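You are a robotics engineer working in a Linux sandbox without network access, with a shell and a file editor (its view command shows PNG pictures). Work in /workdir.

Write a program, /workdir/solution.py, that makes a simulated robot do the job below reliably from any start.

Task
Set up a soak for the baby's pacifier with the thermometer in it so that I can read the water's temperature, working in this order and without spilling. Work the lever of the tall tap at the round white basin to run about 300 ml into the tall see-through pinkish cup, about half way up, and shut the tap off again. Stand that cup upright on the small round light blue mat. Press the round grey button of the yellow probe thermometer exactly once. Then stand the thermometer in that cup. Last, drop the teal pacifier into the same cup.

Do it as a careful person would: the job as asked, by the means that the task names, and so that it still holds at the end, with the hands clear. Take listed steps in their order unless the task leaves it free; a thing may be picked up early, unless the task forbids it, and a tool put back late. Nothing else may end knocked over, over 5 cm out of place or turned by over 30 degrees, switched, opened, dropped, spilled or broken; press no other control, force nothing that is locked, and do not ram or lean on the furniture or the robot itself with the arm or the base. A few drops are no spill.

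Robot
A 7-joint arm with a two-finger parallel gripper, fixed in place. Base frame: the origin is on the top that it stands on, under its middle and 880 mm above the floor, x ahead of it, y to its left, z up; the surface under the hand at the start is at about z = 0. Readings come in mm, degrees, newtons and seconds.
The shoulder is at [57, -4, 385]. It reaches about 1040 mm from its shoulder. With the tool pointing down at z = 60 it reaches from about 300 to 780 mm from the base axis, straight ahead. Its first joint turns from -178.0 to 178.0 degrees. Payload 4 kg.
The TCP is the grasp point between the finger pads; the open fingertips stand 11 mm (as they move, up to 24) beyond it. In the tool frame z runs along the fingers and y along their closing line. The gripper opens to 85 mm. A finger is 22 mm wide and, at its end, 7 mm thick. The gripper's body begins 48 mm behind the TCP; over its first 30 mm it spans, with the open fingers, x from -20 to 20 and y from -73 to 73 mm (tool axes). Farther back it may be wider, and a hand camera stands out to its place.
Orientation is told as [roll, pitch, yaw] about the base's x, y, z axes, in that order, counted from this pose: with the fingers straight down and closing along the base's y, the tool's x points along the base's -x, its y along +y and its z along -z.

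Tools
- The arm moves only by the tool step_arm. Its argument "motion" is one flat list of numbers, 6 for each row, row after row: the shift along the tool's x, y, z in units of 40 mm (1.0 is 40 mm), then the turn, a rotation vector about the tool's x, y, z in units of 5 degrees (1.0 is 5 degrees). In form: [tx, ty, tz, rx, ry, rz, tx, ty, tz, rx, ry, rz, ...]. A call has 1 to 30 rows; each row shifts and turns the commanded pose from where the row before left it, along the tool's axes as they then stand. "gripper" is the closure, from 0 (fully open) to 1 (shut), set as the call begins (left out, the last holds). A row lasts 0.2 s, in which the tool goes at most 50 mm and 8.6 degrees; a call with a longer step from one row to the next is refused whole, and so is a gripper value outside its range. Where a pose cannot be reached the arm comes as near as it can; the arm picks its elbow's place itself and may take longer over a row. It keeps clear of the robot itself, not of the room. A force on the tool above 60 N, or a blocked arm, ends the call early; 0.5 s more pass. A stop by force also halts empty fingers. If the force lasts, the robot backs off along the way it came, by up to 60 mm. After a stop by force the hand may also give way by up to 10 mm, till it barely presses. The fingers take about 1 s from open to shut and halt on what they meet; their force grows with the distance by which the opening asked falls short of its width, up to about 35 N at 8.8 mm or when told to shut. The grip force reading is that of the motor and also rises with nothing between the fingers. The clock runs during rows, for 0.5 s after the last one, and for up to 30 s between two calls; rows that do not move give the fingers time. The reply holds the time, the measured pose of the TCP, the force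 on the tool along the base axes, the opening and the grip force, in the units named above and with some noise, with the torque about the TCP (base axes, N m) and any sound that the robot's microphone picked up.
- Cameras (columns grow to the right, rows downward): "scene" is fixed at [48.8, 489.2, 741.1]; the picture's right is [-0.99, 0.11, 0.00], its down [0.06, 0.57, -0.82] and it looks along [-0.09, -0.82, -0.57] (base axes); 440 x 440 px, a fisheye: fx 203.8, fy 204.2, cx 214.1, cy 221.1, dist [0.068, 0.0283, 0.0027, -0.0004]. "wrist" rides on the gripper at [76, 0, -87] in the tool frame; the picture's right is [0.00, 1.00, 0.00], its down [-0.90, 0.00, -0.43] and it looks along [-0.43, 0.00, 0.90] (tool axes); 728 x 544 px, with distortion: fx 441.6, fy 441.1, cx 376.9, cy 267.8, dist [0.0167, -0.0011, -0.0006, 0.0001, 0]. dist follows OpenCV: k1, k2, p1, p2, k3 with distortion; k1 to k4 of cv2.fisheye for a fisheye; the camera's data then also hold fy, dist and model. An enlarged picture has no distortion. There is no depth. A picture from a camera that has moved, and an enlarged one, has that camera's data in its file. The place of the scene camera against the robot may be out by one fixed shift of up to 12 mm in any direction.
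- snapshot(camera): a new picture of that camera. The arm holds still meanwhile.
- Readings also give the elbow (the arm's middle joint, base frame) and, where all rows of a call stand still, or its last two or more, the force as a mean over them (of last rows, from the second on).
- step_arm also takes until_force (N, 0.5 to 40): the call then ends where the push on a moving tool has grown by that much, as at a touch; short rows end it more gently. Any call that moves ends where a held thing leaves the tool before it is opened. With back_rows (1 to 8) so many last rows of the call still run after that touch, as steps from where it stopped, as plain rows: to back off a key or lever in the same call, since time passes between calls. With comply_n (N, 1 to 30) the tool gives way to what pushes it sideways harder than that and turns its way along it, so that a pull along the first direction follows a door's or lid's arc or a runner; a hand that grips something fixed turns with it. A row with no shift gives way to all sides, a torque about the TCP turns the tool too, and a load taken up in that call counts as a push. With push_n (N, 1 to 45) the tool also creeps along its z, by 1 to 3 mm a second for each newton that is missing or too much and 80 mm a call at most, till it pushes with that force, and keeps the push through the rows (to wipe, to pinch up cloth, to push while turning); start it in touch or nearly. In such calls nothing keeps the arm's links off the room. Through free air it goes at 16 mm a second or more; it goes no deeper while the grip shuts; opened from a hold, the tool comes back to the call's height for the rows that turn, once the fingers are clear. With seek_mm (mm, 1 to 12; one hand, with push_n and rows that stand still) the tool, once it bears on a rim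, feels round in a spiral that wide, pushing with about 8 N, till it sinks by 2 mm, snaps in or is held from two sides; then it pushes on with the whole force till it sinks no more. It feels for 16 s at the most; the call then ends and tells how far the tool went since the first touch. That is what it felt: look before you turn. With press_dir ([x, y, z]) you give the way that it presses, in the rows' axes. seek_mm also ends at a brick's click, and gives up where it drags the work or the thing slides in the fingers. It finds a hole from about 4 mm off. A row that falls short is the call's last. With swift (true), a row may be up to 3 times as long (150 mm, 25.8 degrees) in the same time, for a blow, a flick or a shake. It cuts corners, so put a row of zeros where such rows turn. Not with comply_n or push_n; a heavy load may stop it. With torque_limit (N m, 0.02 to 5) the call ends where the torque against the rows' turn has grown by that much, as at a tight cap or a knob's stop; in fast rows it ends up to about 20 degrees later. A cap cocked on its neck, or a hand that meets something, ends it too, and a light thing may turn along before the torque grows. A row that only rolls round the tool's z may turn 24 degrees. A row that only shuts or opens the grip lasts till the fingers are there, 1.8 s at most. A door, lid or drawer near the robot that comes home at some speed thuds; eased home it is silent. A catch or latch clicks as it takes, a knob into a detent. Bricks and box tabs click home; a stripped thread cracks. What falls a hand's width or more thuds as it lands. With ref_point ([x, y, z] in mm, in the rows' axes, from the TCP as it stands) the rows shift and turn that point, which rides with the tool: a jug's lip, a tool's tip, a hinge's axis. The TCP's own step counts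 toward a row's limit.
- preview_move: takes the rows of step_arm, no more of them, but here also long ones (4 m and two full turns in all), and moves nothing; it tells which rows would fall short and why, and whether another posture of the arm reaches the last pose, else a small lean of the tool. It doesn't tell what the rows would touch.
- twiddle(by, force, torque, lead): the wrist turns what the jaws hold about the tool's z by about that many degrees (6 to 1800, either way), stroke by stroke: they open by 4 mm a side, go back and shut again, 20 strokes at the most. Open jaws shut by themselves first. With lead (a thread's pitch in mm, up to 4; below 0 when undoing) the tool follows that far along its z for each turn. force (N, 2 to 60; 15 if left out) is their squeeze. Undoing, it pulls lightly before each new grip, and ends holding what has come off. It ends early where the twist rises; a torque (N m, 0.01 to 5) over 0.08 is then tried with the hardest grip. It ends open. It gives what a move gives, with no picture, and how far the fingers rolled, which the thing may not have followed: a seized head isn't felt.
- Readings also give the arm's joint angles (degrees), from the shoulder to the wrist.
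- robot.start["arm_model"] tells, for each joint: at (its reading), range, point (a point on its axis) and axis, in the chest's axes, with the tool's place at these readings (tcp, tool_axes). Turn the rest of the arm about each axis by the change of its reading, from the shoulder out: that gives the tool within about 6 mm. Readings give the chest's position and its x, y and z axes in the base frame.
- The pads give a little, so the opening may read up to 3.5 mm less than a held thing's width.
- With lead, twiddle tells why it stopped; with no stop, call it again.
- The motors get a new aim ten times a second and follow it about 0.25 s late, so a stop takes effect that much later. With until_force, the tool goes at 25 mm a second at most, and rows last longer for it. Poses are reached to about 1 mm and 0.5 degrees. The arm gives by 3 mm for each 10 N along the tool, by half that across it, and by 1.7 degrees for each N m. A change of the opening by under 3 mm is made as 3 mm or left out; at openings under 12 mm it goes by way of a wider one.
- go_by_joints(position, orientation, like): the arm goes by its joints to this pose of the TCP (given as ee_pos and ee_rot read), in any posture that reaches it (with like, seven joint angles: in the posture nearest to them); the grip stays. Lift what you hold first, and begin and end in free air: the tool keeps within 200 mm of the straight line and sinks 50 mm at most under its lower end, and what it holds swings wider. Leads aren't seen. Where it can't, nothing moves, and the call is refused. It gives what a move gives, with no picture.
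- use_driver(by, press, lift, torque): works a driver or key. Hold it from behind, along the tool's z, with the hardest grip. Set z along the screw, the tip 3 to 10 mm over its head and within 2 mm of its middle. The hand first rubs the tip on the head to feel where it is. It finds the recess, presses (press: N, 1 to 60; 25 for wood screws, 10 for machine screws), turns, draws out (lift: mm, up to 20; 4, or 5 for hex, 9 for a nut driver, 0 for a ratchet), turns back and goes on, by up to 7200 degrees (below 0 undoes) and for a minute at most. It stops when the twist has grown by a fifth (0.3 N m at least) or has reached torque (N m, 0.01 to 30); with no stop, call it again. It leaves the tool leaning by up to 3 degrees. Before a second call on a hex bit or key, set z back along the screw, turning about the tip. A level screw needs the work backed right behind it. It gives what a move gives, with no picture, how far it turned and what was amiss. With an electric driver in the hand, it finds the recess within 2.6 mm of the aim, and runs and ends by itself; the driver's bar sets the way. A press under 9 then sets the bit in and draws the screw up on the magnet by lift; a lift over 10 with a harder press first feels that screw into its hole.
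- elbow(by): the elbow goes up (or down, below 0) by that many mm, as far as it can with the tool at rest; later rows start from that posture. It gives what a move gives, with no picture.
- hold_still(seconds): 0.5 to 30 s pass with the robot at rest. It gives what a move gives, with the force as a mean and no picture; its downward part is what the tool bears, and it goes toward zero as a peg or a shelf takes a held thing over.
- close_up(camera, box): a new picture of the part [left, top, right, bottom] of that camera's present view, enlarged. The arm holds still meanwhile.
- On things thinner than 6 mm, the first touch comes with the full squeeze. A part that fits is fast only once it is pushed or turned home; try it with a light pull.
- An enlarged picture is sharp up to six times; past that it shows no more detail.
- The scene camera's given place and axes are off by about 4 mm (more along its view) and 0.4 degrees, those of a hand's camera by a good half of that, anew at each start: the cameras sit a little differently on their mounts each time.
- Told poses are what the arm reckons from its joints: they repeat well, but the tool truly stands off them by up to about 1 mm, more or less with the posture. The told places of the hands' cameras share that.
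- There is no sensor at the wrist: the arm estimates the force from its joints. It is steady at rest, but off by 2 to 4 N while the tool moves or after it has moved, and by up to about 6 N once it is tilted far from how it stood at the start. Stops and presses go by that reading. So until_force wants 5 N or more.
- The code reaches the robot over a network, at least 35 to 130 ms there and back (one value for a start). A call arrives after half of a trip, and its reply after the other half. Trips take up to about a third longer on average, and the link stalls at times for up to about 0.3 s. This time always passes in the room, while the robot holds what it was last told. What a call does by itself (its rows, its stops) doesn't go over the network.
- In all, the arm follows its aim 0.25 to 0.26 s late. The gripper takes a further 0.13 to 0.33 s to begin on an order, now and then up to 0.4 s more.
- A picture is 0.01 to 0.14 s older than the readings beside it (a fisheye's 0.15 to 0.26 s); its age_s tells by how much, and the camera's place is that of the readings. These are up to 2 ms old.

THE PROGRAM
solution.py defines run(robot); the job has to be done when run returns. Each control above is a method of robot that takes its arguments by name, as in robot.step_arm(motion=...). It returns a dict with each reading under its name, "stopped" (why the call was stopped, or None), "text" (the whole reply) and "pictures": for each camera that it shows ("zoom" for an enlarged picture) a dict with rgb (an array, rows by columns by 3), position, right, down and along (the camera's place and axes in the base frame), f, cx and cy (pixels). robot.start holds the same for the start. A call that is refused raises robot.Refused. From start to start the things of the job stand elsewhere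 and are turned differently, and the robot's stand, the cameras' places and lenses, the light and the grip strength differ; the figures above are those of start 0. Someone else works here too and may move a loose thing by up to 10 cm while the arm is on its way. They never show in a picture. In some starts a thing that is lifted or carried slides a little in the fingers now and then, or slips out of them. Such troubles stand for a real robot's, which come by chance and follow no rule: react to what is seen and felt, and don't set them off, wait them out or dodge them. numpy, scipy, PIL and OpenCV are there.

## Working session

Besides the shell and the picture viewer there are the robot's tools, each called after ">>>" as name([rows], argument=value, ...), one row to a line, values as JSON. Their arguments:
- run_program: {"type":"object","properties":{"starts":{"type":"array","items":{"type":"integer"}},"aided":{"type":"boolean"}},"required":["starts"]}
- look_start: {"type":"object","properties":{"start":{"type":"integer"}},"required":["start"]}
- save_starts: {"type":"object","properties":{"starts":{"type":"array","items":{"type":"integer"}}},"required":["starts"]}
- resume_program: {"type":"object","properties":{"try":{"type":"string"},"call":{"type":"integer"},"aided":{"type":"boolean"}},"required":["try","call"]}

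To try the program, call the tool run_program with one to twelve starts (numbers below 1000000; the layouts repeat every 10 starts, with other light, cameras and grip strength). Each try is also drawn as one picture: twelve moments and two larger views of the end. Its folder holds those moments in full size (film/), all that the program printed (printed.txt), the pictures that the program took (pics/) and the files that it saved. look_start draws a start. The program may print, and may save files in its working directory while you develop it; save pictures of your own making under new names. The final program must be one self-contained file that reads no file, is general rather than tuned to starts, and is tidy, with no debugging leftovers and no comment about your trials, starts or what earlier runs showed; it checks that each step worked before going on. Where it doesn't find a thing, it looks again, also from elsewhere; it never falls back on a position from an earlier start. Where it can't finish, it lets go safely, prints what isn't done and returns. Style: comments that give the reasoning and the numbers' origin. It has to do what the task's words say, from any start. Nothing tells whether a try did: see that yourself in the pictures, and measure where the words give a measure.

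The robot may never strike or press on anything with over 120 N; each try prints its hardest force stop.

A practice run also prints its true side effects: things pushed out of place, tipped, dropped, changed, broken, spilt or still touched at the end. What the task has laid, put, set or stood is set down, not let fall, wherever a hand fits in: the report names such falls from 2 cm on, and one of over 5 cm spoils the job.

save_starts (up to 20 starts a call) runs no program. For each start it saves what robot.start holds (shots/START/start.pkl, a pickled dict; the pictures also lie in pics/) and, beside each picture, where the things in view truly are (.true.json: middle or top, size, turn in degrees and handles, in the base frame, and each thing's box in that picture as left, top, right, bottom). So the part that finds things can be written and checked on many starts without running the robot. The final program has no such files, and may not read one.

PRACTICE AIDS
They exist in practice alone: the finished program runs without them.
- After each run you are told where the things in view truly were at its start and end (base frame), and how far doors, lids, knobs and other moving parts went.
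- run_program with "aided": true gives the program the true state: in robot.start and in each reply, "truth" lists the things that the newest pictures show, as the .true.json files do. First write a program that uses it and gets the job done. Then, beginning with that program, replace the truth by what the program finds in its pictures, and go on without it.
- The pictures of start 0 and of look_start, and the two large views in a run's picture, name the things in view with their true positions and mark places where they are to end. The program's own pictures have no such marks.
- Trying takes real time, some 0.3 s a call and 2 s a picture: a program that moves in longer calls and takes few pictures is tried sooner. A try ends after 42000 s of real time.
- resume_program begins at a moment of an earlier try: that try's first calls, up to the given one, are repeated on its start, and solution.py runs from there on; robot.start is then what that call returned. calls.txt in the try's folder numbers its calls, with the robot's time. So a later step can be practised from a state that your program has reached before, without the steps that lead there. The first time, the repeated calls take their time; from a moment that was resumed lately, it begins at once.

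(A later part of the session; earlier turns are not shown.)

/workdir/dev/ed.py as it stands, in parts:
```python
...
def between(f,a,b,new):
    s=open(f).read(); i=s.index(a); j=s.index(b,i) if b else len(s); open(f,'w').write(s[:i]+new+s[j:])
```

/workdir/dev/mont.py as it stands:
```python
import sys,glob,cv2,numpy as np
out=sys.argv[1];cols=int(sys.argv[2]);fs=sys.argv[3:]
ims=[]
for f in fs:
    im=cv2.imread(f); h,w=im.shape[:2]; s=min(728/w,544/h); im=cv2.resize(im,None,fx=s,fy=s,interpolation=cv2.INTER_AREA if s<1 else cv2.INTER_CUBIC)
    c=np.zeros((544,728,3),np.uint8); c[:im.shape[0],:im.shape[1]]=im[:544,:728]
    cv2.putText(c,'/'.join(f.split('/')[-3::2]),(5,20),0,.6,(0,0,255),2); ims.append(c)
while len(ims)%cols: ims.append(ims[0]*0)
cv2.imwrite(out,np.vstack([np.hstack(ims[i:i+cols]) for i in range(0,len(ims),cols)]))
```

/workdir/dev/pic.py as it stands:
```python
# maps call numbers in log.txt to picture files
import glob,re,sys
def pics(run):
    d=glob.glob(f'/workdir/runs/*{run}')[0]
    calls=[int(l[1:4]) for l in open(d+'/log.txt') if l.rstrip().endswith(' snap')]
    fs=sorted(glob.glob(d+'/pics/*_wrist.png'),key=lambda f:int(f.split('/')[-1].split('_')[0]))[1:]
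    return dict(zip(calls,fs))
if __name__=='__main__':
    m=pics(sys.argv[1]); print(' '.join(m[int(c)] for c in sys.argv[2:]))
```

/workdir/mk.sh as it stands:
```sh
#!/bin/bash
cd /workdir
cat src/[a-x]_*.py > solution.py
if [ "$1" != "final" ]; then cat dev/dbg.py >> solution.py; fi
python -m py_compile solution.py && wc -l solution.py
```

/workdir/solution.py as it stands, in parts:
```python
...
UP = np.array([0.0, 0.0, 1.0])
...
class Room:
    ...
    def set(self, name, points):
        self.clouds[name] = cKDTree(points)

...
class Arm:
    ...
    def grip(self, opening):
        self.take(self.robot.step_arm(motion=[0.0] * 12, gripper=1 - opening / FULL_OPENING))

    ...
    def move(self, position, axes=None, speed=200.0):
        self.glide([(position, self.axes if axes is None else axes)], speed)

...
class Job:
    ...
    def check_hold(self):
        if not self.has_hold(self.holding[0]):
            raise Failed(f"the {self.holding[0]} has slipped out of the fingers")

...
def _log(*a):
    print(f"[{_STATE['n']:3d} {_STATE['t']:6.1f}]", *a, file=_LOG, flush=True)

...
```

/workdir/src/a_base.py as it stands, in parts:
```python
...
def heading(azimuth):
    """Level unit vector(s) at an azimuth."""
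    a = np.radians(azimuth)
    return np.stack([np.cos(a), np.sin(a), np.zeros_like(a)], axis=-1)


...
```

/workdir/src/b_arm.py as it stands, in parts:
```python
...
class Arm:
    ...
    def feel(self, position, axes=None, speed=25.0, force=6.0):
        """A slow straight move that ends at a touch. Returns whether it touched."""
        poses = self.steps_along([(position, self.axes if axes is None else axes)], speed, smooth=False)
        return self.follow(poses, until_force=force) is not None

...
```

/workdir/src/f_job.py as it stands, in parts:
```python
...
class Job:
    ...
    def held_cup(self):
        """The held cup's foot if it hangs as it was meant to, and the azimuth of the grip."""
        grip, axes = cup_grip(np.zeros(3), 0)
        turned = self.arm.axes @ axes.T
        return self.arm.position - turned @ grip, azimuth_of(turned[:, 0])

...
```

```bash
cd /workdir; cat src/e_grips.py; cat dev/n12.py; cat dev/dbg.py; cat dev/ed.py
```

```text
# ---------------------------------------------------------------- how things are held
# A way is a list of tool poses joined by straight moves. Each planner offers many ways, and a cost
# for each; the arm picks the cheapest that is in reach and clear.

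CUP_POINTS = lathe([(0, 0), (CUP_FOOT_R, 0), (CUP_RIM_R, CUP_HEIGHT)])
THERMOMETER_POINTS = np.vstack([polyline([(BODY_ENDS[0], y, 9), (BODY_ENDS[1], y, 9)], 7) for y in (-14, 0, 14)]
                               + [polyline([np.zeros(3), TIP], 7)])
PACIFIER_POINTS = lathe([(32, -20), (20, -12), (BULB_R, BULB_R)])  # from the bulb; the ring is at any side
CUP_TILT = 48.0        # the spout is up to 950 away: pointing outward keeps the elbow bent by 45
CARRY_GAP = 40.0       # under the cup's foot; the cup can slide down by 25 and still be held
BASIN_DOOR = np.array([-55.0, -15.0, 0.0])  # from here the cup goes in under the spout


def lifted(pose, height):
    return pose[0] + height * UP, pose[1]


def backed(pose, distance):
    return pose[0] - distance * pose[1][:, 2], pose[1]


def fingertips_at(point, axes, opening):
    return point - finger_reach(opening) * axes[:, 2], axes


def pinch(point, axes, width, lowest):
    """Pose with the pads on either side of a point and their lowest corner at the height `lowest`."""
    tips_z = lowest + 11 * abs(axes[2, 0]) + (width / 2 + 7) * abs(axes[2, 1])  # a fingertip is 22 by 7
    return fingertips_at(point + axes[:, 2] * (tips_z - point[2]) / axes[2, 2], axes, width)


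def cup_grip(foot, azimuth):
    """The cup is wider than the hand opens, so its left wall is pinched at the rim, along its slope.

    The inner pad spans a chord 6 mm inside the rim, and its middle is 2 mm ahead of the TCP.
    """
    slope = np.degrees(np.arctan((CUP_RIM_R - CUP_FOOT_R) / CUP_HEIGHT))
    return (foot + (CUP_RIM_R - 6) * heading(azimuth + 90) - 2 * heading(azimuth) + (CUP_HEIGHT - 12) * UP,
            tool_axes(azimuth, CUP_TILT, -slope))


def about_radial(place, sides=(0, 12, -12, 25, -25, 45, -45, 70, -70, 100, -100)):
    """Azimuths round the one from the robot to a place, each with its cost."""
    return [(azimuth_of(place) + side, abs(side) / 8) for side in sides]


def ways_to_cup(cup):
    grips = [(cup_grip(cup.place, azimuth), cost) for azimuth, cost in about_radial(cup.place)]
    return [[lifted(grip, 75), grip] for grip, _ in grips], [cost for _, cost in grips]


def ways_to_carry(start, facing, goal, room):
    """The cup goes just over whatever stands on its way, so that it has not far to fall if it slips.

    The hand turns evenly from the azimuth it is `facing`. The last pose is 25 mm above the goal.
    """
    basin, feet = room.basin, np.zeros((0, 3))
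    if level_distance(start, goal) > 60:
        door = [basin.to_base(BASIN_DOOR)] if basin.holds(start) != basin.holds(goal) else []
        feet = polyline([start, *door, goal], 30)
        feet[:, 2] = room.highest_near(feet, CUP_RIM_R + 30) + CARRY_GAP
    ways, costs = [], []
    for (azimuth, cost), extra in itertools.product(about_radial(goal), (0, 40, 80)):
        azimuths = np.linspace(facing, facing + (azimuth - facing + 180) % 360 - 180, len(feet))
        way = [cup_grip(foot + (0 if basin.holds(foot) else extra) * UP, a) for foot, a in zip(feet, azimuths)]
        ways.append(way + [cup_grip(goal + 25 * UP, azimuth)])
        costs.append(cost + extra / 8)
    return ways, costs


def ways_to_button(thermometer):
    """Shut fingertips on the button; where the hand has to tilt, their lower edge."""
    button = thermometer.place + turn(UP, thermometer.angle) @ BUTTON
    options = list(itertools.product((0, 45, -45, 90, -90, 180), (0, 10, -10, 20, -20, 30)))
    ways = []
    for side, tilt in options:
        axes = tool_axes(thermometer.angle + 180 + side, tilt)
        touch = fingertips_at(button + 9 * np.sign(tilt) * axes[:, 0], axes, 0)
        ways.append([lifted(touch, 45), touch])
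    return ways, [abs(side) / 15 + abs(tilt) for side, tilt in options]


def ways_to_thermometer(thermometer):
    """Fingers across the body near its end, and the camera beyond that end, where it will be on top.

    The more the hand points toward the tip now, the more it can point down at the cup later.
    """
    grip = thermometer.place + GRIP_AT * heading(thermometer.angle)
    tilts = (15, 22, 8, 0, 30, -8, -15, -22)
    grips = [pinch(grip, tool_axes(thermometer.angle + 180, -tilt), 2 * BODY_HALF_WIDTH, 3) for tilt in tilts]
    return [[lifted(g, 50), g] for g in grips], [(tilt - 15) ** 2 / 20 for tilt in tilts]


def ways_into_cup(foot, held):
    """The tip goes down the cup's middle; then the body leans on the far rim, display upward.

    `held` is the thermometer's (middle, axes) in the tool frame. It meets the rim at a lean of 14.
    A hand that ends up level would touch the near rim, unless it stays 15 mm back and 10 higher.
    """
    endings = ((13, 0, 0, 0), (6, 0, 0, 14), (13, 15, 10, 20))  # lean, back, higher, cost
    ways, costs = [], []
    for (azimuth, cost), (lean, back, higher, extra) in itertools.product(about_radial(foot), endings):
        hanging = np.column_stack([-UP, heading(azimuth - 90), -heading(azimuth)])
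        tips = [(CUP_HEIGHT + 35) * UP, 30 * UP, (CUP_FLOOR + 5 + higher) * UP - back * heading(azimuth)]
        way = []
        for tip, angle in zip(tips, (6, 6, lean)):
            axes = turn(heading(azimuth + 90), angle) @ hanging @ held[1].T
            way.append((foot + tip - axes @ (held[0] + held[1] @ TIP), axes))
        ways.append(way + [backed(lifted(way[-1], 45), 55)])
        costs.append(cost + extra)
    return ways, costs


def ways_to_pacifier(pacifier, lowest):
    """The teat can be taken from any side, and aslant. Between basin and bottles few of these fit."""
    outward = azimuth_of(pacifier.place)
    ways, costs = [], []
    leans = (0, 5, -5, 10, -10, 20, -20)
    for side, tilt, lean in itertools.product(range(-180, 180, 10), range(-20, 46, 5), leans):
        grip = pinch(pacifier.place, tool_axes(outward + side, tilt, lean), 12, lowest)
        ways.append([backed(grip, 42), grip])
        costs.append(abs(side) / 24 + abs(tilt) / 4 + lean ** 2 / 50)
    return ways, costs


def ways_to_drop(foot, away, held):
    """The pacifier goes just inside the rim, 10 mm off the middle and `away` from the thermometer.

    `held` is its (bulb, axes) in the tool frame, x along the shield. The thermometer leaves a gap of
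    44 mm: the shield's length passes that, but shield and ring together would jam in it.
    """
    bulb = foot + 10 * heading(away) + (CUP_HEIGHT + 12) * UP
    ways, costs = [], []
    for side, tilt in itertools.product(range(0, 360, 20), (0, 15, -15, 30, -30)):
        axes = turn(UP, away + side) @ held[1].T @ turn([0, 1, 0], tilt)
        drop = (bulb - axes @ held[0], axes)
        ways.append([lifted(drop, 100), drop])
        costs.append(60 * heading(side)[1] ** 2 + abs(tilt) / 3)
    return ways, costs


def lever_poses(grip, pivot, basin, angles):
    """Poses of a hand that holds the lever, as that opens by these angles."""
    turns = [turn(-basin.axes[:, 0], angle) for angle in angles]
    return [(pivot + rot @ (grip[0] - pivot), rot @ grip[1]) for rot in turns]


def ways_to_lever(lever, basin):
    """The pin is taken from the side, 68 mm up and in the middle of the pads, which close along its path.

    From 25 degrees to the front, the camera sees the pin clear of the riser.
    """
    pin = lever.place + basin.axes @ turn([1, 0, 0], -lever.angle) @ LEVER_PIN * 68 / LEVER_PIN[2]
    options = list(itertools.product((-25, -15, -35, -5), (62, 54, 70)))
    grips = [backed((pin, tool_axes(basin.azimuth + side, tilt)), 12) for side, tilt in options]
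    return ([[backed(g, 90), g] for g in grips],
            [1.5 * abs(side + 25) + abs(tilt - 62) / 2 for side, tilt in options])
exec(open('/workdir/dev/off.py').read())
rows=[]
for d in sorted(glob.glob('/workdir/runs/02[3489]_start1*')+glob.glob('/workdir/runs/03?_start1*')):
    L=open(d+'/log.txt').read().splitlines(); run=d.split('/')[-1]; P=pics(run)
    for k,l in enumerate(L):
        if '> carry_cup' in l:
            goal=np.array(re.search(r'\[(.*)\]',l[12:]).group(1).split(),float)
            rel=next((j for j in range(k,min(k+14,len(L))) if '> release' in L[j]),None)
            if rel is None or goal[2]>8: continue
            m=re.search(r'p \[(.*?)\] w ([\d.]+)',L[rel-1]); p=np.array(m.group(1).split(),float); w=float(m.group(2))
            f=next(x for x in L[rel:] if '< find_cup' in x); c=np.array(re.search(r'S\(\[(.*?)\]',f).group(1).split(),float)
            # azimuth of the grip from the commanded offset
            best=min((np.linalg.norm((cup_grip(goal,a)[0]-4*np.clip(12-w,0,5)*heading(a)-p)[:2]),a) for a,_ in about_radial(goal)) 
            a=best[1]; nom=p-cup_grip(np.zeros(3),a)[0]; e=(c-nom)@turn(UP,a)
            print(run,'w',w,'side %.0f fit %.1f'%(a-azimuth_of(goal),best[0]),'z %.1f'%(p[2]-127),'ahead %.1f left %.1f'%(e[0],e[1]),'off %.1f'%level_distance(c,goal))


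# ================= DEBUG (dev only) =================
import time as _time, traceback as _tb
_LOG = open("log.txt", "w")
_T0 = _time.time()
_STATE = {"t": 0.0, "truth": {}, "n": 0}
np.set_printoptions(precision=1, suppress=True, linewidth=200)
def _log(*a):
    print(f"[{_STATE['n']:3d} {_STATE['t']:6.1f}]", *a, file=_LOG, flush=True)

class _Proxy:
    def __init__(self, robot):
        self._r = robot; self.start = robot.start; self.Refused = robot.Refused
    def __getattr__(self, name):
        fn = getattr(self._r, name)
        def call(**kw):
            try:
                r = fn(**kw)
            except self._r.Refused as e:
                _log("  REFUSED", name, str(e)[:200]); raise
            _STATE["n"] += 1
            if "time_s" in r: _STATE["t"] = r["time_s"]
            if name != "snapshot":
                extra = [l for l in r["text"].splitlines() if l.startswith("heard")]
                opts = {k: v for k, v in kw.items() if k not in ("motion", "position", "orientation", "like")}
                _log("  ", name[:4], len(kw.get("motion", [])) // 6 or "", opts or "", "p", np.array(r["ee_pos"]), "w", r["width"], "F", np.array(r["ft_force"]),
                     ("q " + str(np.round(r["joint angles"]).astype(int))) if name == "go_by_joints" else "", r["stopped"] or "", *extra)
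            else:
                _log("   snap")
                if r.get("truth"): _STATE["truth"] = r["truth"]
            return r
        return call

def _fmt(v):
    if isinstance(v, Sighting): return f"S({np.array(v.place)}, {v.score:.2f}, {v.angle:.1f})"
    if isinstance(v, Basin): return f"Basin({v.origin[:2]}, {v.azimuth:.1f})"
    if isinstance(v, np.ndarray): return str(v) if v.size <= 9 and v.ndim == 1 else f"arr{v.shape}" + (str(np.median(v, axis=0)) if v.ndim == 2 and len(v) > 3 else "")
    if isinstance(v, (tuple, list)): return "(" + ", ".join(_fmt(x) for x in v[:4]) + (", ..." if len(v) > 4 else "") + ")"
    if isinstance(v, (float, np.floating)): return f"{v:.2f}"
    if isinstance(v, (str, int, bool, np.integer, np.bool_)) or v is None: return str(v)
    return type(v).__name__

def _wrap(fn, name, enter=False, skip=0):
    def inner(*a, **k):
        if enter: _log(">", name, _fmt(a[skip:]))
        t = _time.process_time()
        try:
            r = fn(*a, **k)
        except Failed as e:
            _log("<", name, "FAILED", e); raise
        if r is not None or not enter: _log("<", name, _fmt(r), f"cpu {_time.process_time()-t:.1f}" if _time.process_time()-t > 2 else "")
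        return r
    return inner

for _n in ("find_drain", "find_mat_under", "find_basin", "fit_basin", "find_lever", "camera_shift", "water_level", "display_is_lit", "fit_held_thermometer"):
    globals()[_n] = _wrap(globals()[_n], _n)
for _n in list(THINGS):
    THINGS[_n] = THINGS[_n]._replace(find=_wrap(THINGS[_n].find, "find_" + _n))
for _n, _f in list(vars(Job).items()):
    if callable(_f) and _n not in ("__init__", "note", "spot", "held_cup", "has_hold", "check_hold", "back_out", "look_closely"):
        setattr(Job, _n, _wrap(_f, _n, True, 1))
_reach = Arm.reach
def _reach2(self, ways, costs, purpose, gap=3.0, **check):
    t = _time.process_time()
    try:
        n = _reach(self, ways, costs, purpose, gap, **check)
    except Failed as e:
        _log("< reach FAILED", e); raise
    _log("< reach", purpose, "way", n, "of", len(ways), "cost", round(float(costs[n]), 1), "gap", np.round(self.gaps(self.joints[None], **check)), f"cpu {_time.process_time()-t:.1f}")
    return n
Arm.reach = _reach2
_run = run
def run(robot):
    try:
        _run(_Proxy(robot))
    except Exception:
        _log(_tb.format_exc()); raise
    finally:
        _log("real", round(_time.time() - _T0))
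A,B,C,D,E,F=['/workdir/src/'+n+'.py' for n in ('a_base','b_arm','c_view','d_find','e_grips','f_job')]
def sub(f,a,b,n=1):
    s=open(f).read(); assert s.count(a)==n,(f,a,s.count(a)); open(f,'w').write(s.replace(a,b))
def between(f,a,b,new):
    s=open(f).read(); i=s.index(a); j=s.index(b,i) if b else len(s); open(f,'w').write(s[:i]+new+s[j:])
```

```bash
cd /workdir; python dev/n12.py | sort -k3 -n | head -70
```

```text
028_start148 w 5.3 side 0 fit 1.1 z 17.6 ahead 9.9 left 0.6 off 9.9
028_start148 w 7.7 side 0 fit 2.0 z 12.8 ahead 26.2 left 8.9 off 14.2
023_start126 w 8.3 side -45 fit 6.7 z 8.5 ahead 16.3 left 5.8 off 12.0
028_start143 w 8.4 side 0 fit 0.3 z 7.9 ahead 14.8 left 6.5 off 6.5
023_start122 w 8.8 side -12 fit 1.9 z 7.4 ahead 20.3 left 6.0 off 8.1
024_start136 w 8.8 side -45 fit 1.6 z 8.4 ahead 16.2 left 3.2 off 6.0
024_start132 w 9.3 side 0 fit 0.7 z 7.9 ahead 8.8 left -0.8 off 1.5
024_start133 w 9.7 side -12 fit 0.2 z 5.9 ahead 4.8 left 4.5 off 6.5
028_start136 w 10.0 side -45 fit 0.3 z 4.9 ahead 3.9 left 0.1 off 4.2
023_start124 w 10.5 side -25 fit 3.6 z 6.1 ahead 1.2 left 8.7 off 10.8
024_start134 w 10.5 side -25 fit 1.1 z 3.2 ahead -1.4 left 3.8 off 7.7
028_start132 w 10.7 side 0 fit 0.6 z 6.4 ahead 5.3 left 6.2 off 6.7
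024_start134 w 10.8 side -25 fit 1.1 z 2.9 ahead -4.2 left 0.1 off 9.8
024_start135 w 10.8 side 0 fit 1.1 z 3.2 ahead 1.5 left -0.9 off 2.3
028_start149 w 10.9 side 25 fit 4.3 z 2.9 ahead -8.4 left 0.3 off 9.4
024_start131 w 11.2 side -25 fit 0.9 z 2.6 ahead -1.3 left 1.6 off 4.8
024_start137 w 11.2 side 12 fit 4.9 z 3.5 ahead -6.2 left 2.4 off 6.7
028_start137 w 11.2 side 0 fit 3.8 z 5.1 ahead -1.5 left 5.2 off 5.6
023_start128 w 11.5 side 0 fit 2.3 z 2.1 ahead 1.0 left 1.5 off 3.4
024_start130 w 11.5 side 0 fit 1.3 z 3.0 ahead -2.9 left 1.4 off 4.6
024_start139 w 11.5 side 0 fit 2.6 z 3.3 ahead 0.4 left 0.5 off 4.2
023_start124 w 11.7 side -25 fit 4.9 z 2.6 ahead -2.2 left 5.9 off 4.7
028_start148 w 11.7 side 0 fit 0.5 z 2.8 ahead 1.2 left 2.5 off 2.9
024_start138 w 12.0 side 0 fit 1.4 z 2.5 ahead -0.4 left 0.8 off 2.3
023_start126 w 13.1 side 70 fit 1.4 z 1.5 ahead 1.4 left 4.7 off 4.9
```

```bash
cd /workdir; sed -n 140,180p src/b_arm.py; ls runs | tail -8
```

```text
        """For each eye, whether something reaches into its view of the 25 mm round a place."""
        shares = np.linspace(0.3, 0.8, 10)
        return self.gaps(place + shares[:, None] * (eyes[:, None] - place), 5 + 25 * (1 - shares), ignore) < 0

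    def gaps(self, centres, radii, ignore=()):
        """The narrowest gap between the spheres and anything else, for each posture."""
        gap = centres[..., 2] - (-np.inf if "counter" in ignore else self.floor)
        if self.basin is not None:
            local = self.basin.from_base(centres)
            gap = np.minimum(gap, np.minimum(local[..., 1] - WALL_Y, box_distance(local, SHELVES)))
        for name, tree in self.clouds.items():
            if name not in ignore:
                reach = self.FAR + radii.max()
                gap = np.minimum(gap, tree.query(centres, distance_upper_bound=reach)[0])
        return np.minimum((gap - radii).min(axis=1), self.FAR)


class Arm:
    """Moves the arm, and keeps its newest readings."""

    def __init__(self, robot, room):
        self.robot, self.room = robot, room
        self.model = Kinematics(robot.start)
        self.random = np.random.default_rng(0)
        self.load = NO_LOAD  # spheres round what the hand holds, in the tool frame
        self.entry = None  # the pose in free air at which the last swing ended
        self.goal = None  # the last pose of the way that was chosen last
        self.failed_goals = []
        self.camera_shift = np.zeros(3)
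        self.take(robot.start)

    def take(self, reply):
        self.reply = reply
        self.position = np.array(reply["ee_pos"], float)
        self.axes = Rotation.from_euler("xyz", reply["ee_rot"], degrees=True).as_matrix() @ TOOL_DOWN
        self.joints = np.array(reply["joint angles"], float)
        self.opening = reply["width"]
        return reply

    def look(self):
        return View(self.robot.snapshot(camera="wrist")["pictures"]["wrist"], self)
026_start0
027_start0
028_start132
028_start136
028_start137
028_start143
028_start148
028_start149
```

```bash
cd /workdir; python - <<'E'
exec(open('dev/ed.py').read())
between(F,"        # The pinch may turn the cup toward","        if arm.feel(low, axes, force=8):",'''        # The pinch may turn the cup toward the fingers' line, and they then close further. For each mm that
        # they are under 10.8 apart, its foot has swung about 7 mm ahead. It also hangs 3 mm to the left.
        facing = self.held_cup()[1]
        low = low - 7 * np.clip(10.8 - arm.opening, 0, 3.5) * heading(facing) - 3 * heading(facing + 90)
''')
E
./mk.sh; ls runs/021_start122 runs/021_start122/film; cat runs/021_start122/printed.txt; grep -n "left the tool" runs/*/log.txt | cut -c1-220
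```

```text
1844 solution.py
runs/021_start122:
calls.txt
film
film.png
log.txt
pics
printed.txt
solution.py

runs/021_start122/film:
00_0s.png
01_43s.png
02_70s.png
03_107s.png
04_134s.png
05_172s.png
06_214s.png
07_269s.png
08_323s.png
09_403s.png
10_476s.png
11_579s.png
Trying to run 300 ml into the cup: the arm did not get to [ 459. -683.  287.] (stopped in row 9: the held thing left the tool; the commanded pose is now the measured one).
Trying to run 300 ml into the cup: the cup was not found.
Trying to run 300 ml into the cup: the cup was not found.
Trying to run 300 ml into the cup: the cup was not found.
Trying to run 300 ml into the cup: the cup was not found.
Trying to run 300 ml into the cup: the cup was not found.
Not done: run 300 ml into the cup; stand the cup on the mat; press the thermometer's button; stand the thermometer in the cup; drop the pacifier into the cup.
runs/021_start122/log.txt:114:[ 49  109.3]    step 18  p [ 522.8 -526.4  286.6] w 0.0 F [0.3 1.4 1. ]  stopped in row 9: the held thing left the tool; the commanded pose is now the measured one heard: thud
runs/021_start122/log.txt:115:[ 49  109.3] < carry_cup FAILED the arm did not get to [ 459. -683.  287.] (stopped in row 9: the held thing left the tool; the commanded pose is now the measured one)
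runs/021_start122/log.txt:116:[ 49  109.3] < move_cup FAILED the arm did not get to [ 459. -683.  287.] (stopped in row 9: the held thing left the tool; the commanded pose is now the measured one)
runs/021_start122/log.txt:117:[ 49  109.3] < cup_under_spout FAILED the arm did not get to [ 459. -683.  287.] (stopped in row 9: the held thing left the tool; the commanded pose is now the measured one)
runs/021_start122/log.txt:118:[ 49  109.3] < fill_cup FAILED the arm did not get to [ 459. -683.  287.] (stopped in row 9: the held thing left the tool; the commanded pose is now the measured one)
runs/021_start128/log.txt:231:[102  221.0]    step 12  p [ 737.1 -180.4  257.9] w 0.0 F [-2.  -1.4  3.7]  stopped in row 9: the held thing left the tool; the commanded pose is now the measured one
runs/021_start128/log.txt:232:[102  221.0] < carry_cup FAILED the arm did not get to [ 714. -158.  287.] (stopped in row 9: the held thing left the tool; the commanded pose is now the measured one)
runs/021_start128/log.txt:233:[102  221.0] < move_cup FAILED the arm did not get to [ 714. -158.  287.] (stopped in row 9: the held thing left the tool; the commanded pose is now the measured one)
runs/021_start128/log.txt:234:[102  221.0] < cup_on_mat FAILED the arm did not get to [ 714. -158.  287.] (stopped in row 9: the held thing left the tool; the commanded pose is now the measured one)
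runs/022_start122/log.txt:7:[  7  107.7]    step 18  p [ 519.9 -545.3  273.5] w 0.0 F [-0.5  0.5  0.9]  stopped in row 10: the held thing left the tool; the commanded pose is now the measured one heard: thud
runs/022_start122/log.txt:17:<run_path>.Failed: the arm did not get to [ 463. -684.  275.] (stopped in row 10: the held thing left the tool; the commanded pose is now the measured one)
runs/023_start124/log.txt:307:[136  307.9]    step 30  p [ 916.5 -252.9  195. ] w 0.0 F [-0.8  0.9  0.3]  stopped in row 6: the held thing left the tool; the commanded pose is now the measured one
runs/023_start124/log.txt:308:[136  307.9] < carry_cup FAILED the arm did not get to [531.  85. 167.] (stopped in row 6: the held thing left the tool; the commanded pose is now the measured one)
runs/023_start124/log.txt:309:[136  307.9] < move_cup FAILED the arm did not get to [531.  85. 167.] (stopped in row 6: the held thing left the tool; the commanded pose is now the measured one)
runs/023_start124/log.txt:310:[136  307.9] < cup_on_mat FAILED the arm did not get to [531.  85. 167.] (stopped in row 6: the held thing left the tool; the commanded pose is now the measured one)
runs/023_start124/log.txt:311:[136  307.9] < stand_cup FAILED the arm did not get to [531.  85. 167.] (stopped in row 6: the held thing left the tool; the commanded pose is now the measured one)
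runs/028_start136/log.txt:302:[136  295.7]    step 3  p [337.5 107.9  78.6] w 0.0 F [-1.1  0.4 -1. ]  stopped in row 3: the held thing left the tool; the commanded pose is now the measured one
runs/028_start136/log.txt:303:[136  295.7] < lower_thermometer FAILED the arm did not get to [336. 108.  78.] (stopped in row 3: the held thing left the tool; the commanded pose is now the measured one)
runs/028_start136/log.txt:304:[136  295.7] < stand_thermometer FAILED the arm did not get to [336. 108.  78.] (stopped in row 3: the held thing left the tool; the commanded pose is now the measured one)
runs/028_start143/log.txt:295:[131  288.5]    step 3  p [331.  251.2  78.1] w 0.0 F [-1.3  0.2  0.3]  stopped in row 3: the held thing left the tool; the commanded pose is now the measured one
runs/028_start143/log.txt:296:[131  288.5] < lower_thermometer FAILED the arm did not get to [331. 251.  78.] (stopped in row 3: the held thing left the tool; the commanded pose is now the measured one)
runs/028_start143/log.txt:297:[131  288.5] < stand_thermometer FAILED the arm did not get to [331. 251.  78.] (stopped in row 3: the held thing left the tool; the commanded pose is now the measured one)
```

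View /workdir/runs/021_start122/film.png

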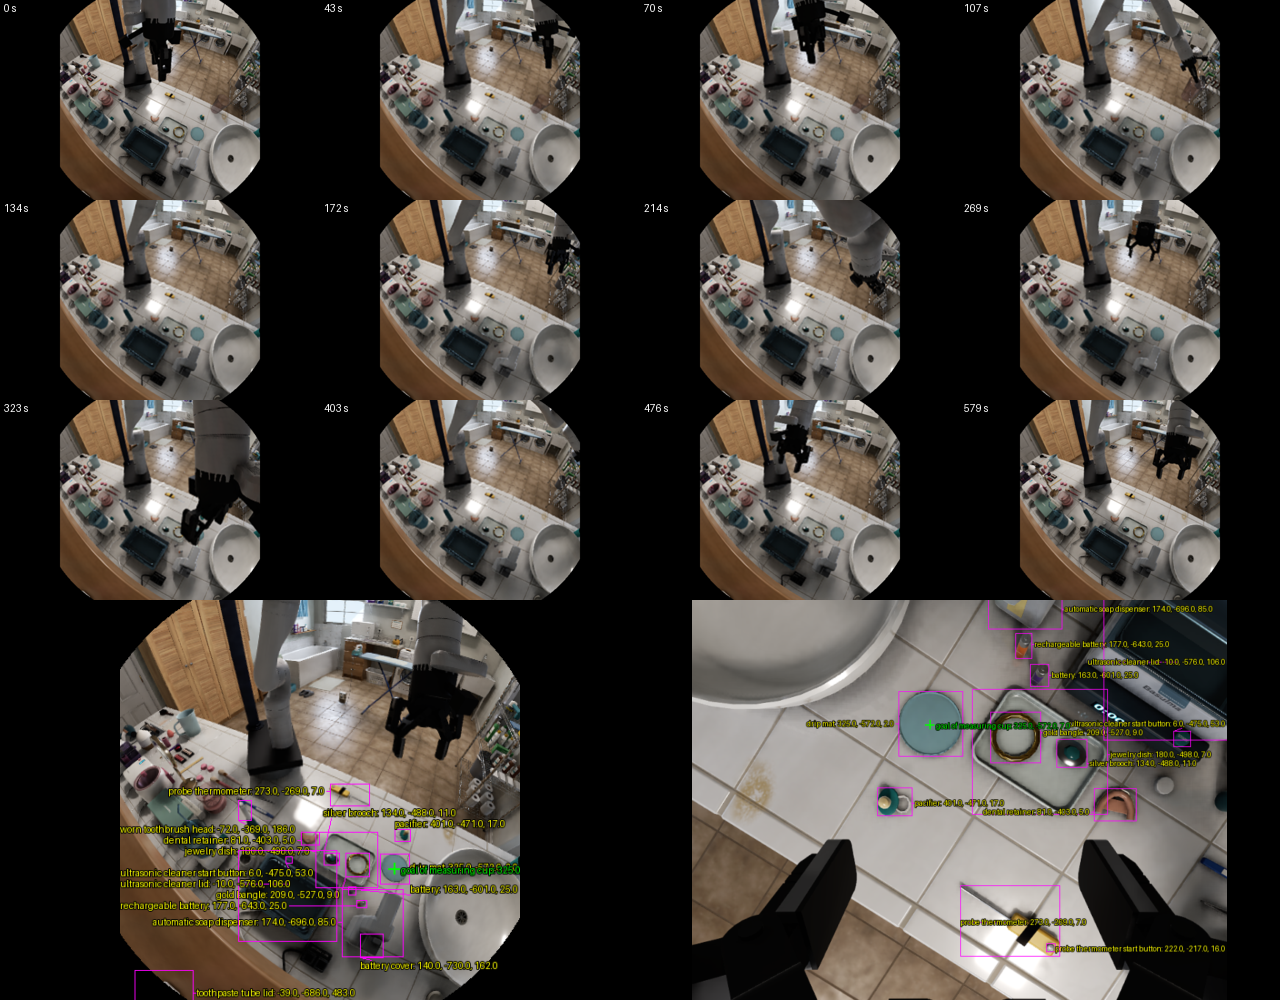

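```bash
cd /workdir; cat dev/off.py; cat dev/show.sh; cat dev/lg.sh; sed -n 100,135p runs/021_start122/log.txt | cut -c1-200
```

```text
import glob,os,pickle,json,time,sys
for _f in sorted(glob.glob('/workdir/src/[a-x]_*.py')): exec(compile(open(_f).read(),_f,'exec'))
np.set_printoptions(precision=1,suppress=True,linewidth=160)
class FakeArm:
    camera_shift=np.zeros(3)
    def __init__(s,d,w=85.):
        C=np.column_stack([d['right'],d['down'],d['along']])
        CAMR=np.array([[0,1,0],[-.9021,0,-.4316],[-.4316,0,.9021]]).T
        s.axes=C@CAMR.T; s.position=np.array(d['position'])-s.axes@CAMERA_AT; s.opening=w
def mk(d,w=85.):
    v=View(d,FakeArm(d,w)); v.rgb=d['rgb']; return v
def loadv(f,w=85.):
    d=json.load(open(f[:-4]+'.json')); d['rgb']=cv2.imread(f)[...,::-1].copy(); return mk(d,w)
def start(i): return pickle.load(open(f'/workdir/shots/{i}/start.pkl','rb'))
def tile(ims,cols,out='/tmp/m.png',s=1.):
    ims=[cv2.resize(i,None,fx=s,fy=s,interpolation=cv2.INTER_AREA) for i in ims]
    while len(ims)%cols: ims.append(ims[0]*0)
    cv2.imwrite(out,np.vstack([np.hstack(ims[i:i+cols]) for i in range(0,len(ims),cols)]))
def g8(x,lo,hi): return cv2.cvtColor(np.uint8(np.clip(np.nan_to_num((x-lo)/(hi-lo)),0,1)*255),cv2.COLOR_GRAY2BGR)
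def dots(im,uv,col=(0,0,255),r=1):
    for p in np.reshape(uv,(-1,2)):
        if np.all(np.abs(p)<5000): cv2.circle(im,(int(round(p[0]*16)),int(round(p[1]*16))),int(r*16),col,-1,cv2.LINE_AA,4)
LAY={0:(0,0),1:(0,100),2:(-45,0),3:(45,50),4:(0,0),5:(45,0),6:(0,100),7:(45,0),8:(0,100),9:(0,0)}
def true_basin(i):
    a,s=LAY[i%10]; p=turn(UP,a)@[900-s,-230,0]; return Basin(p[0],p[1],a)
class FR:
    Refused=RuntimeError
    def __init__(s,i): s.start=start(i)
class A0: camera_shift=np.zeros(3)
CAL=[True]
def data(run):
    i,pics=pickle.load(open(glob.glob(f'/workdir/runs/{run}/data.pkl')[0],'rb')); out={}
    for tag,d,p,ax,w,truth in pics:
        d['rgb']=cv2.imdecode(d['rgb'],1); a=A0(); a.position,a.axes,a.opening=p,ax,w
        
        v=View(d,a); v.arm=a; v.rgb=d['rgb']; v.truth={t['name']:t for t in truth or []}; out.setdefault(tag,[]).append(v)
    if CAL[0]:
        vs=out['survey']+out['basin']+out['scanB'][:1]; sh=camera_shift(vs,vs[-1].arm)[0]
        for v in sum(out.values(),[]): v.eye=v.eye+v.arm.axes@sh
    return i,out
def bgr(v): return v.rgb[...,::-1].copy()
RUNS=['014_start%d'%k for k in (10,1,2,3,14,5,6,17,8,9)]
TT=pickle.load(open('/workdir/dev/T.pkl','rb'))
def crop(v,im,P,half,out=240):
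    u,w=v.project(np.array(P,float)); h=half*441/np.linalg.norm(v.eye-P)
    M=np.array([[out/2/h,0,out/2-u*out/2/h],[0,out/2/h,out/2-w*out/2/h]]); return cv2.warpAffine(im,M,(out,out),flags=cv2.INTER_CUBIC)
sys.path.insert(0,'/workdir/dev'); from pic import pics
import re
def runview(run,call):
    d=glob.glob(f'/workdir/runs/*{run}')[0]; w=85.; sh=np.zeros(3)
    for l in open(d+'/log.txt'):
        if not l.startswith('[') or int(l[1:4])>call: continue
        m=re.search(r' w ([\d.]+) F',l)
        if m: w=float(m.group(1))
        m=re.search(r'camera_shift \(\[(.*?)\]',l)
        if m: sh=np.array(m.group(1).split(),float)
    f=pics(run)[call]; j=json.load(open(f[:-4]+'.json')); j['rgb']=cv2.imread(f)[...,::-1].copy()
    a=FakeArm(j,w); a.camera_shift=sh; v=View(j,a); v.arm=a
    v.rgb=cv2.undistort(j['rgb'],v.lens,np.array(j['dist'])); return v
def runlog(run): return open(glob.glob(f'/workdir/runs/*{run}/log.txt')[0]).read().splitlines()
def runroom(run):
    L=runlog(run); end=[int(l[1:4]) for l in L if '> fill_cup' in l][0]
    m=[re.search(r'Basin\(\[(.*?)\], (.*?)\)',l) for l in L if 'fit_basin' in l][-1]
    b=Basin(*map(float,m.group(1).split()),float(m.group(2)))
    cs=[c for c in pics(run) if c<=end][-15:]
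    room=Room(); room.set_basin(b); V=[runview(run,c) for c in cs]
    for k in range(3):
        vs=V[5*k:5*k+5]; room.add_edges(edge_points([vs[i] for i in (0,1,3,2,4)]))
    room.floor=0; return room,V
def topmap(room,extra=(),s=1.3):
    im=np.full((int(800*s),int(1000*s),3),255,np.uint8)
    def px(P): L=room.basin.from_base(P); return np.c_[(L[:,0]+800)*s,(400-L[:,1])*s]
    for p,u in zip(room.edges,px(room.edges)):
        c=cv2.applyColorMap(np.uint8([[min(p[2],250)]]),cv2.COLORMAP_JET)[0,0]; cv2.circle(im,(int(u[0]),int(u[1])),3,[int(x) for x in c],-1)
    dots(im,px(room.basin.to_base(BASIN_R*ROUND)),(0,0,0),1)
    for P in extra: dots(im,px(np.array(P)),(255,0,255),1.5)
    return im
#!/bin/bash
r=$1; shift
python /workdir/dev/mont.py /tmp/m.png ${COLS:-2} $(python /workdir/dev/pic.py $r "$@")
#!/bin/bash
# usage: lg.sh run from to
awk -v a=$2 -v b=$3 '{n=substr($0,2,3)+0; if(n>=a && n<=b) print}' /workdir/runs/*$1/log.txt | sed -e 's/stopped in row \([0-9]*\): the force on the tool changed.*lies on[^h]*.*/TOUCH r\1/' -e "s/{'gripper': \(...\)[0-9]*}/g\1/" -e 's/  */ /g' | cut -c1-170
[ 40   88.8] < locate S([ 546.4 -446.     0. ], 0.76, 0.0) 
[ 41   91.0]    step 2 {'gripper': 0.5529411764705883} p [ 430.4 -351.1  273.1] w 38.4 F [-2.  -0.1  1.7]  
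[ 42   93.0]    go_b   p [ 571.1 -410.1  201.9] w 38.4 F [-1.1  1.1  2.8] q [-32  43   5 111 -11 -22  10] 
[ 42   93.0] < reach the cup way 0 of 11 cost 0.0 gap [60.] cpu 0.1
[ 43   93.0]    snap
[ 43   93.0] < find_cup S([ 546.  -446.2    0. ], 0.63, 0.0) 
[ 44   94.1]    step 1  p [ 569.7 -409.5  202.3] w 38.4 F [0.8 1.2 1.1]  
[ 44   94.1] < come_over (([ 570.5 -410.   202. ], arr(3, 3)), ([ 570.5 -410.   127. ], arr(3, 3))) 
[ 45   97.9]    step 16 {'until_force': 8} p [ 571.2 -409.9  125.5] w 38.4 F [-0.1  1.1  1.8]  
[ 46   99.5]    step 2 {'gripper': 1.0} p [ 571.4 -410.2  127.2] w 11.2 F [0.1 0.7 4.1]  
[ 46   99.5] < take ([-94.9  30.7  90.4], arr(3, 3)) 
[ 47  100.8]    step 4  p [ 571.4 -409.7  151.5] w 10.9 F [-1.3  1.2 -0.3]  
[ 47  100.8] > carry_cup ([ 424.1 -847.3   12. ], False)
[ 48  107.2]    step 9  p [ 570.7 -409.9  286.8] w 10.9 F [-0.1  1.  -0.2]  
[ 49  109.3]    step 18  p [ 522.8 -526.4  286.6] w 0.0 F [0.3 1.4 1. ]  stopped in row 9: the held thing left the tool; the commanded pose is now the measured one heard: thud
[ 49  109.3] < carry_cup FAILED the arm did not get to [ 459. -683.  287.] (stopped in row 9: the held thing left the tool; the commanded pose is now the measured one)
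[ 49  109.3] < move_cup FAILED the arm did not get to [ 459. -683.  287.] (stopped in row 9: the held thing left the tool; the commanded pose is now the measured one)
[ 49  109.3] < cup_under_spout FAILED the arm did not get to [ 459. -683.  287.] (stopped in row 9: the held thing left the tool; the commanded pose is now the measured one)
[ 49  109.3] < fill_cup FAILED the arm did not get to [ 459. -683.  287.] (stopped in row 9: the held thing left the tool; the commanded pose is now the measured one)
[ 49  109.3] > recover ()
[ 50  110.3]    step 2 {'gripper': 1.0} p [ 522.3 -526.7  286.7] w 0.0 F [0.3 0.6 0.2]   heard: thud
[ 50  110.3] > make_sure_tap_is_shut ()
[ 50  110.3] > fill_cup ()
[ 50  110.3] > cup_under_spout ()
[ 50  110.3] > move_cup ([ 424.1 -847.3   12. ])
[ 50  110.3] > take (cup, function, 38)
[ 50  110.3] > come_over (cup, function, 38)
[ 50  110.3] > locate (cup)
[ 51  112.8]    go_b   p [ 430.3 -351.1  273.3] w 0.0 F [-0.1  0.4  0.5] q [-55  22 -10 130   4 -14   3]  heard: thud
[ 52  115.0]    step 2 {'gripper': 0.0} p [ 430.4 -352.2  273.2] w 85.2 F [0.5 0.7 0.3]  
[ 52  115.0] < reach look at [ 546. -446.   62.] way 0 of 90 cost 0.0 gap [60.] cpu 0.3
[ 53  115.0]    snap
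[ 53  115.0] < find_cup S([ 435.8 -371.6    0. ], 0.21, 0.0) 
[ 54  120.9]    go_b   p [ 361.8 -480.8  355.3] w 85.2 F [-0.1  1.4  0.8] q [-96  40 -30  80 -27  62  96] 
[ 54  120.9] < reach look at [ 546. -446.   62.] way 0 of 90 cost 0.0 gap [60.] cpu 0.2
[ 55  120.9]    snap
```

```bash
cd /workdir; cat > dev/drop.py <<'E'

# ===== dev only: let go of the small things once in mid-carry, to exercise the recovery code =====
_DROPPED = set()
_cs = Job.cup_still_on_mat
def _cs2(self):
    if self.holding and self.holding[0] not in _DROPPED:
        name = self.holding[0]; _DROPPED.add(name)
        a = self.arm
        _log("FORCED DROP", name, a.position)
        a.move(a.position + 90 * UP)
        a.grip(60); a.grip(0)
        self.check_hold()
    return _cs(self)
Job.cup_still_on_mat = _cs2
E
./mk.sh; cat dev/drop.py >> solution.py; python -m py_compile solution.py
```

```text
1844 solution.py
```

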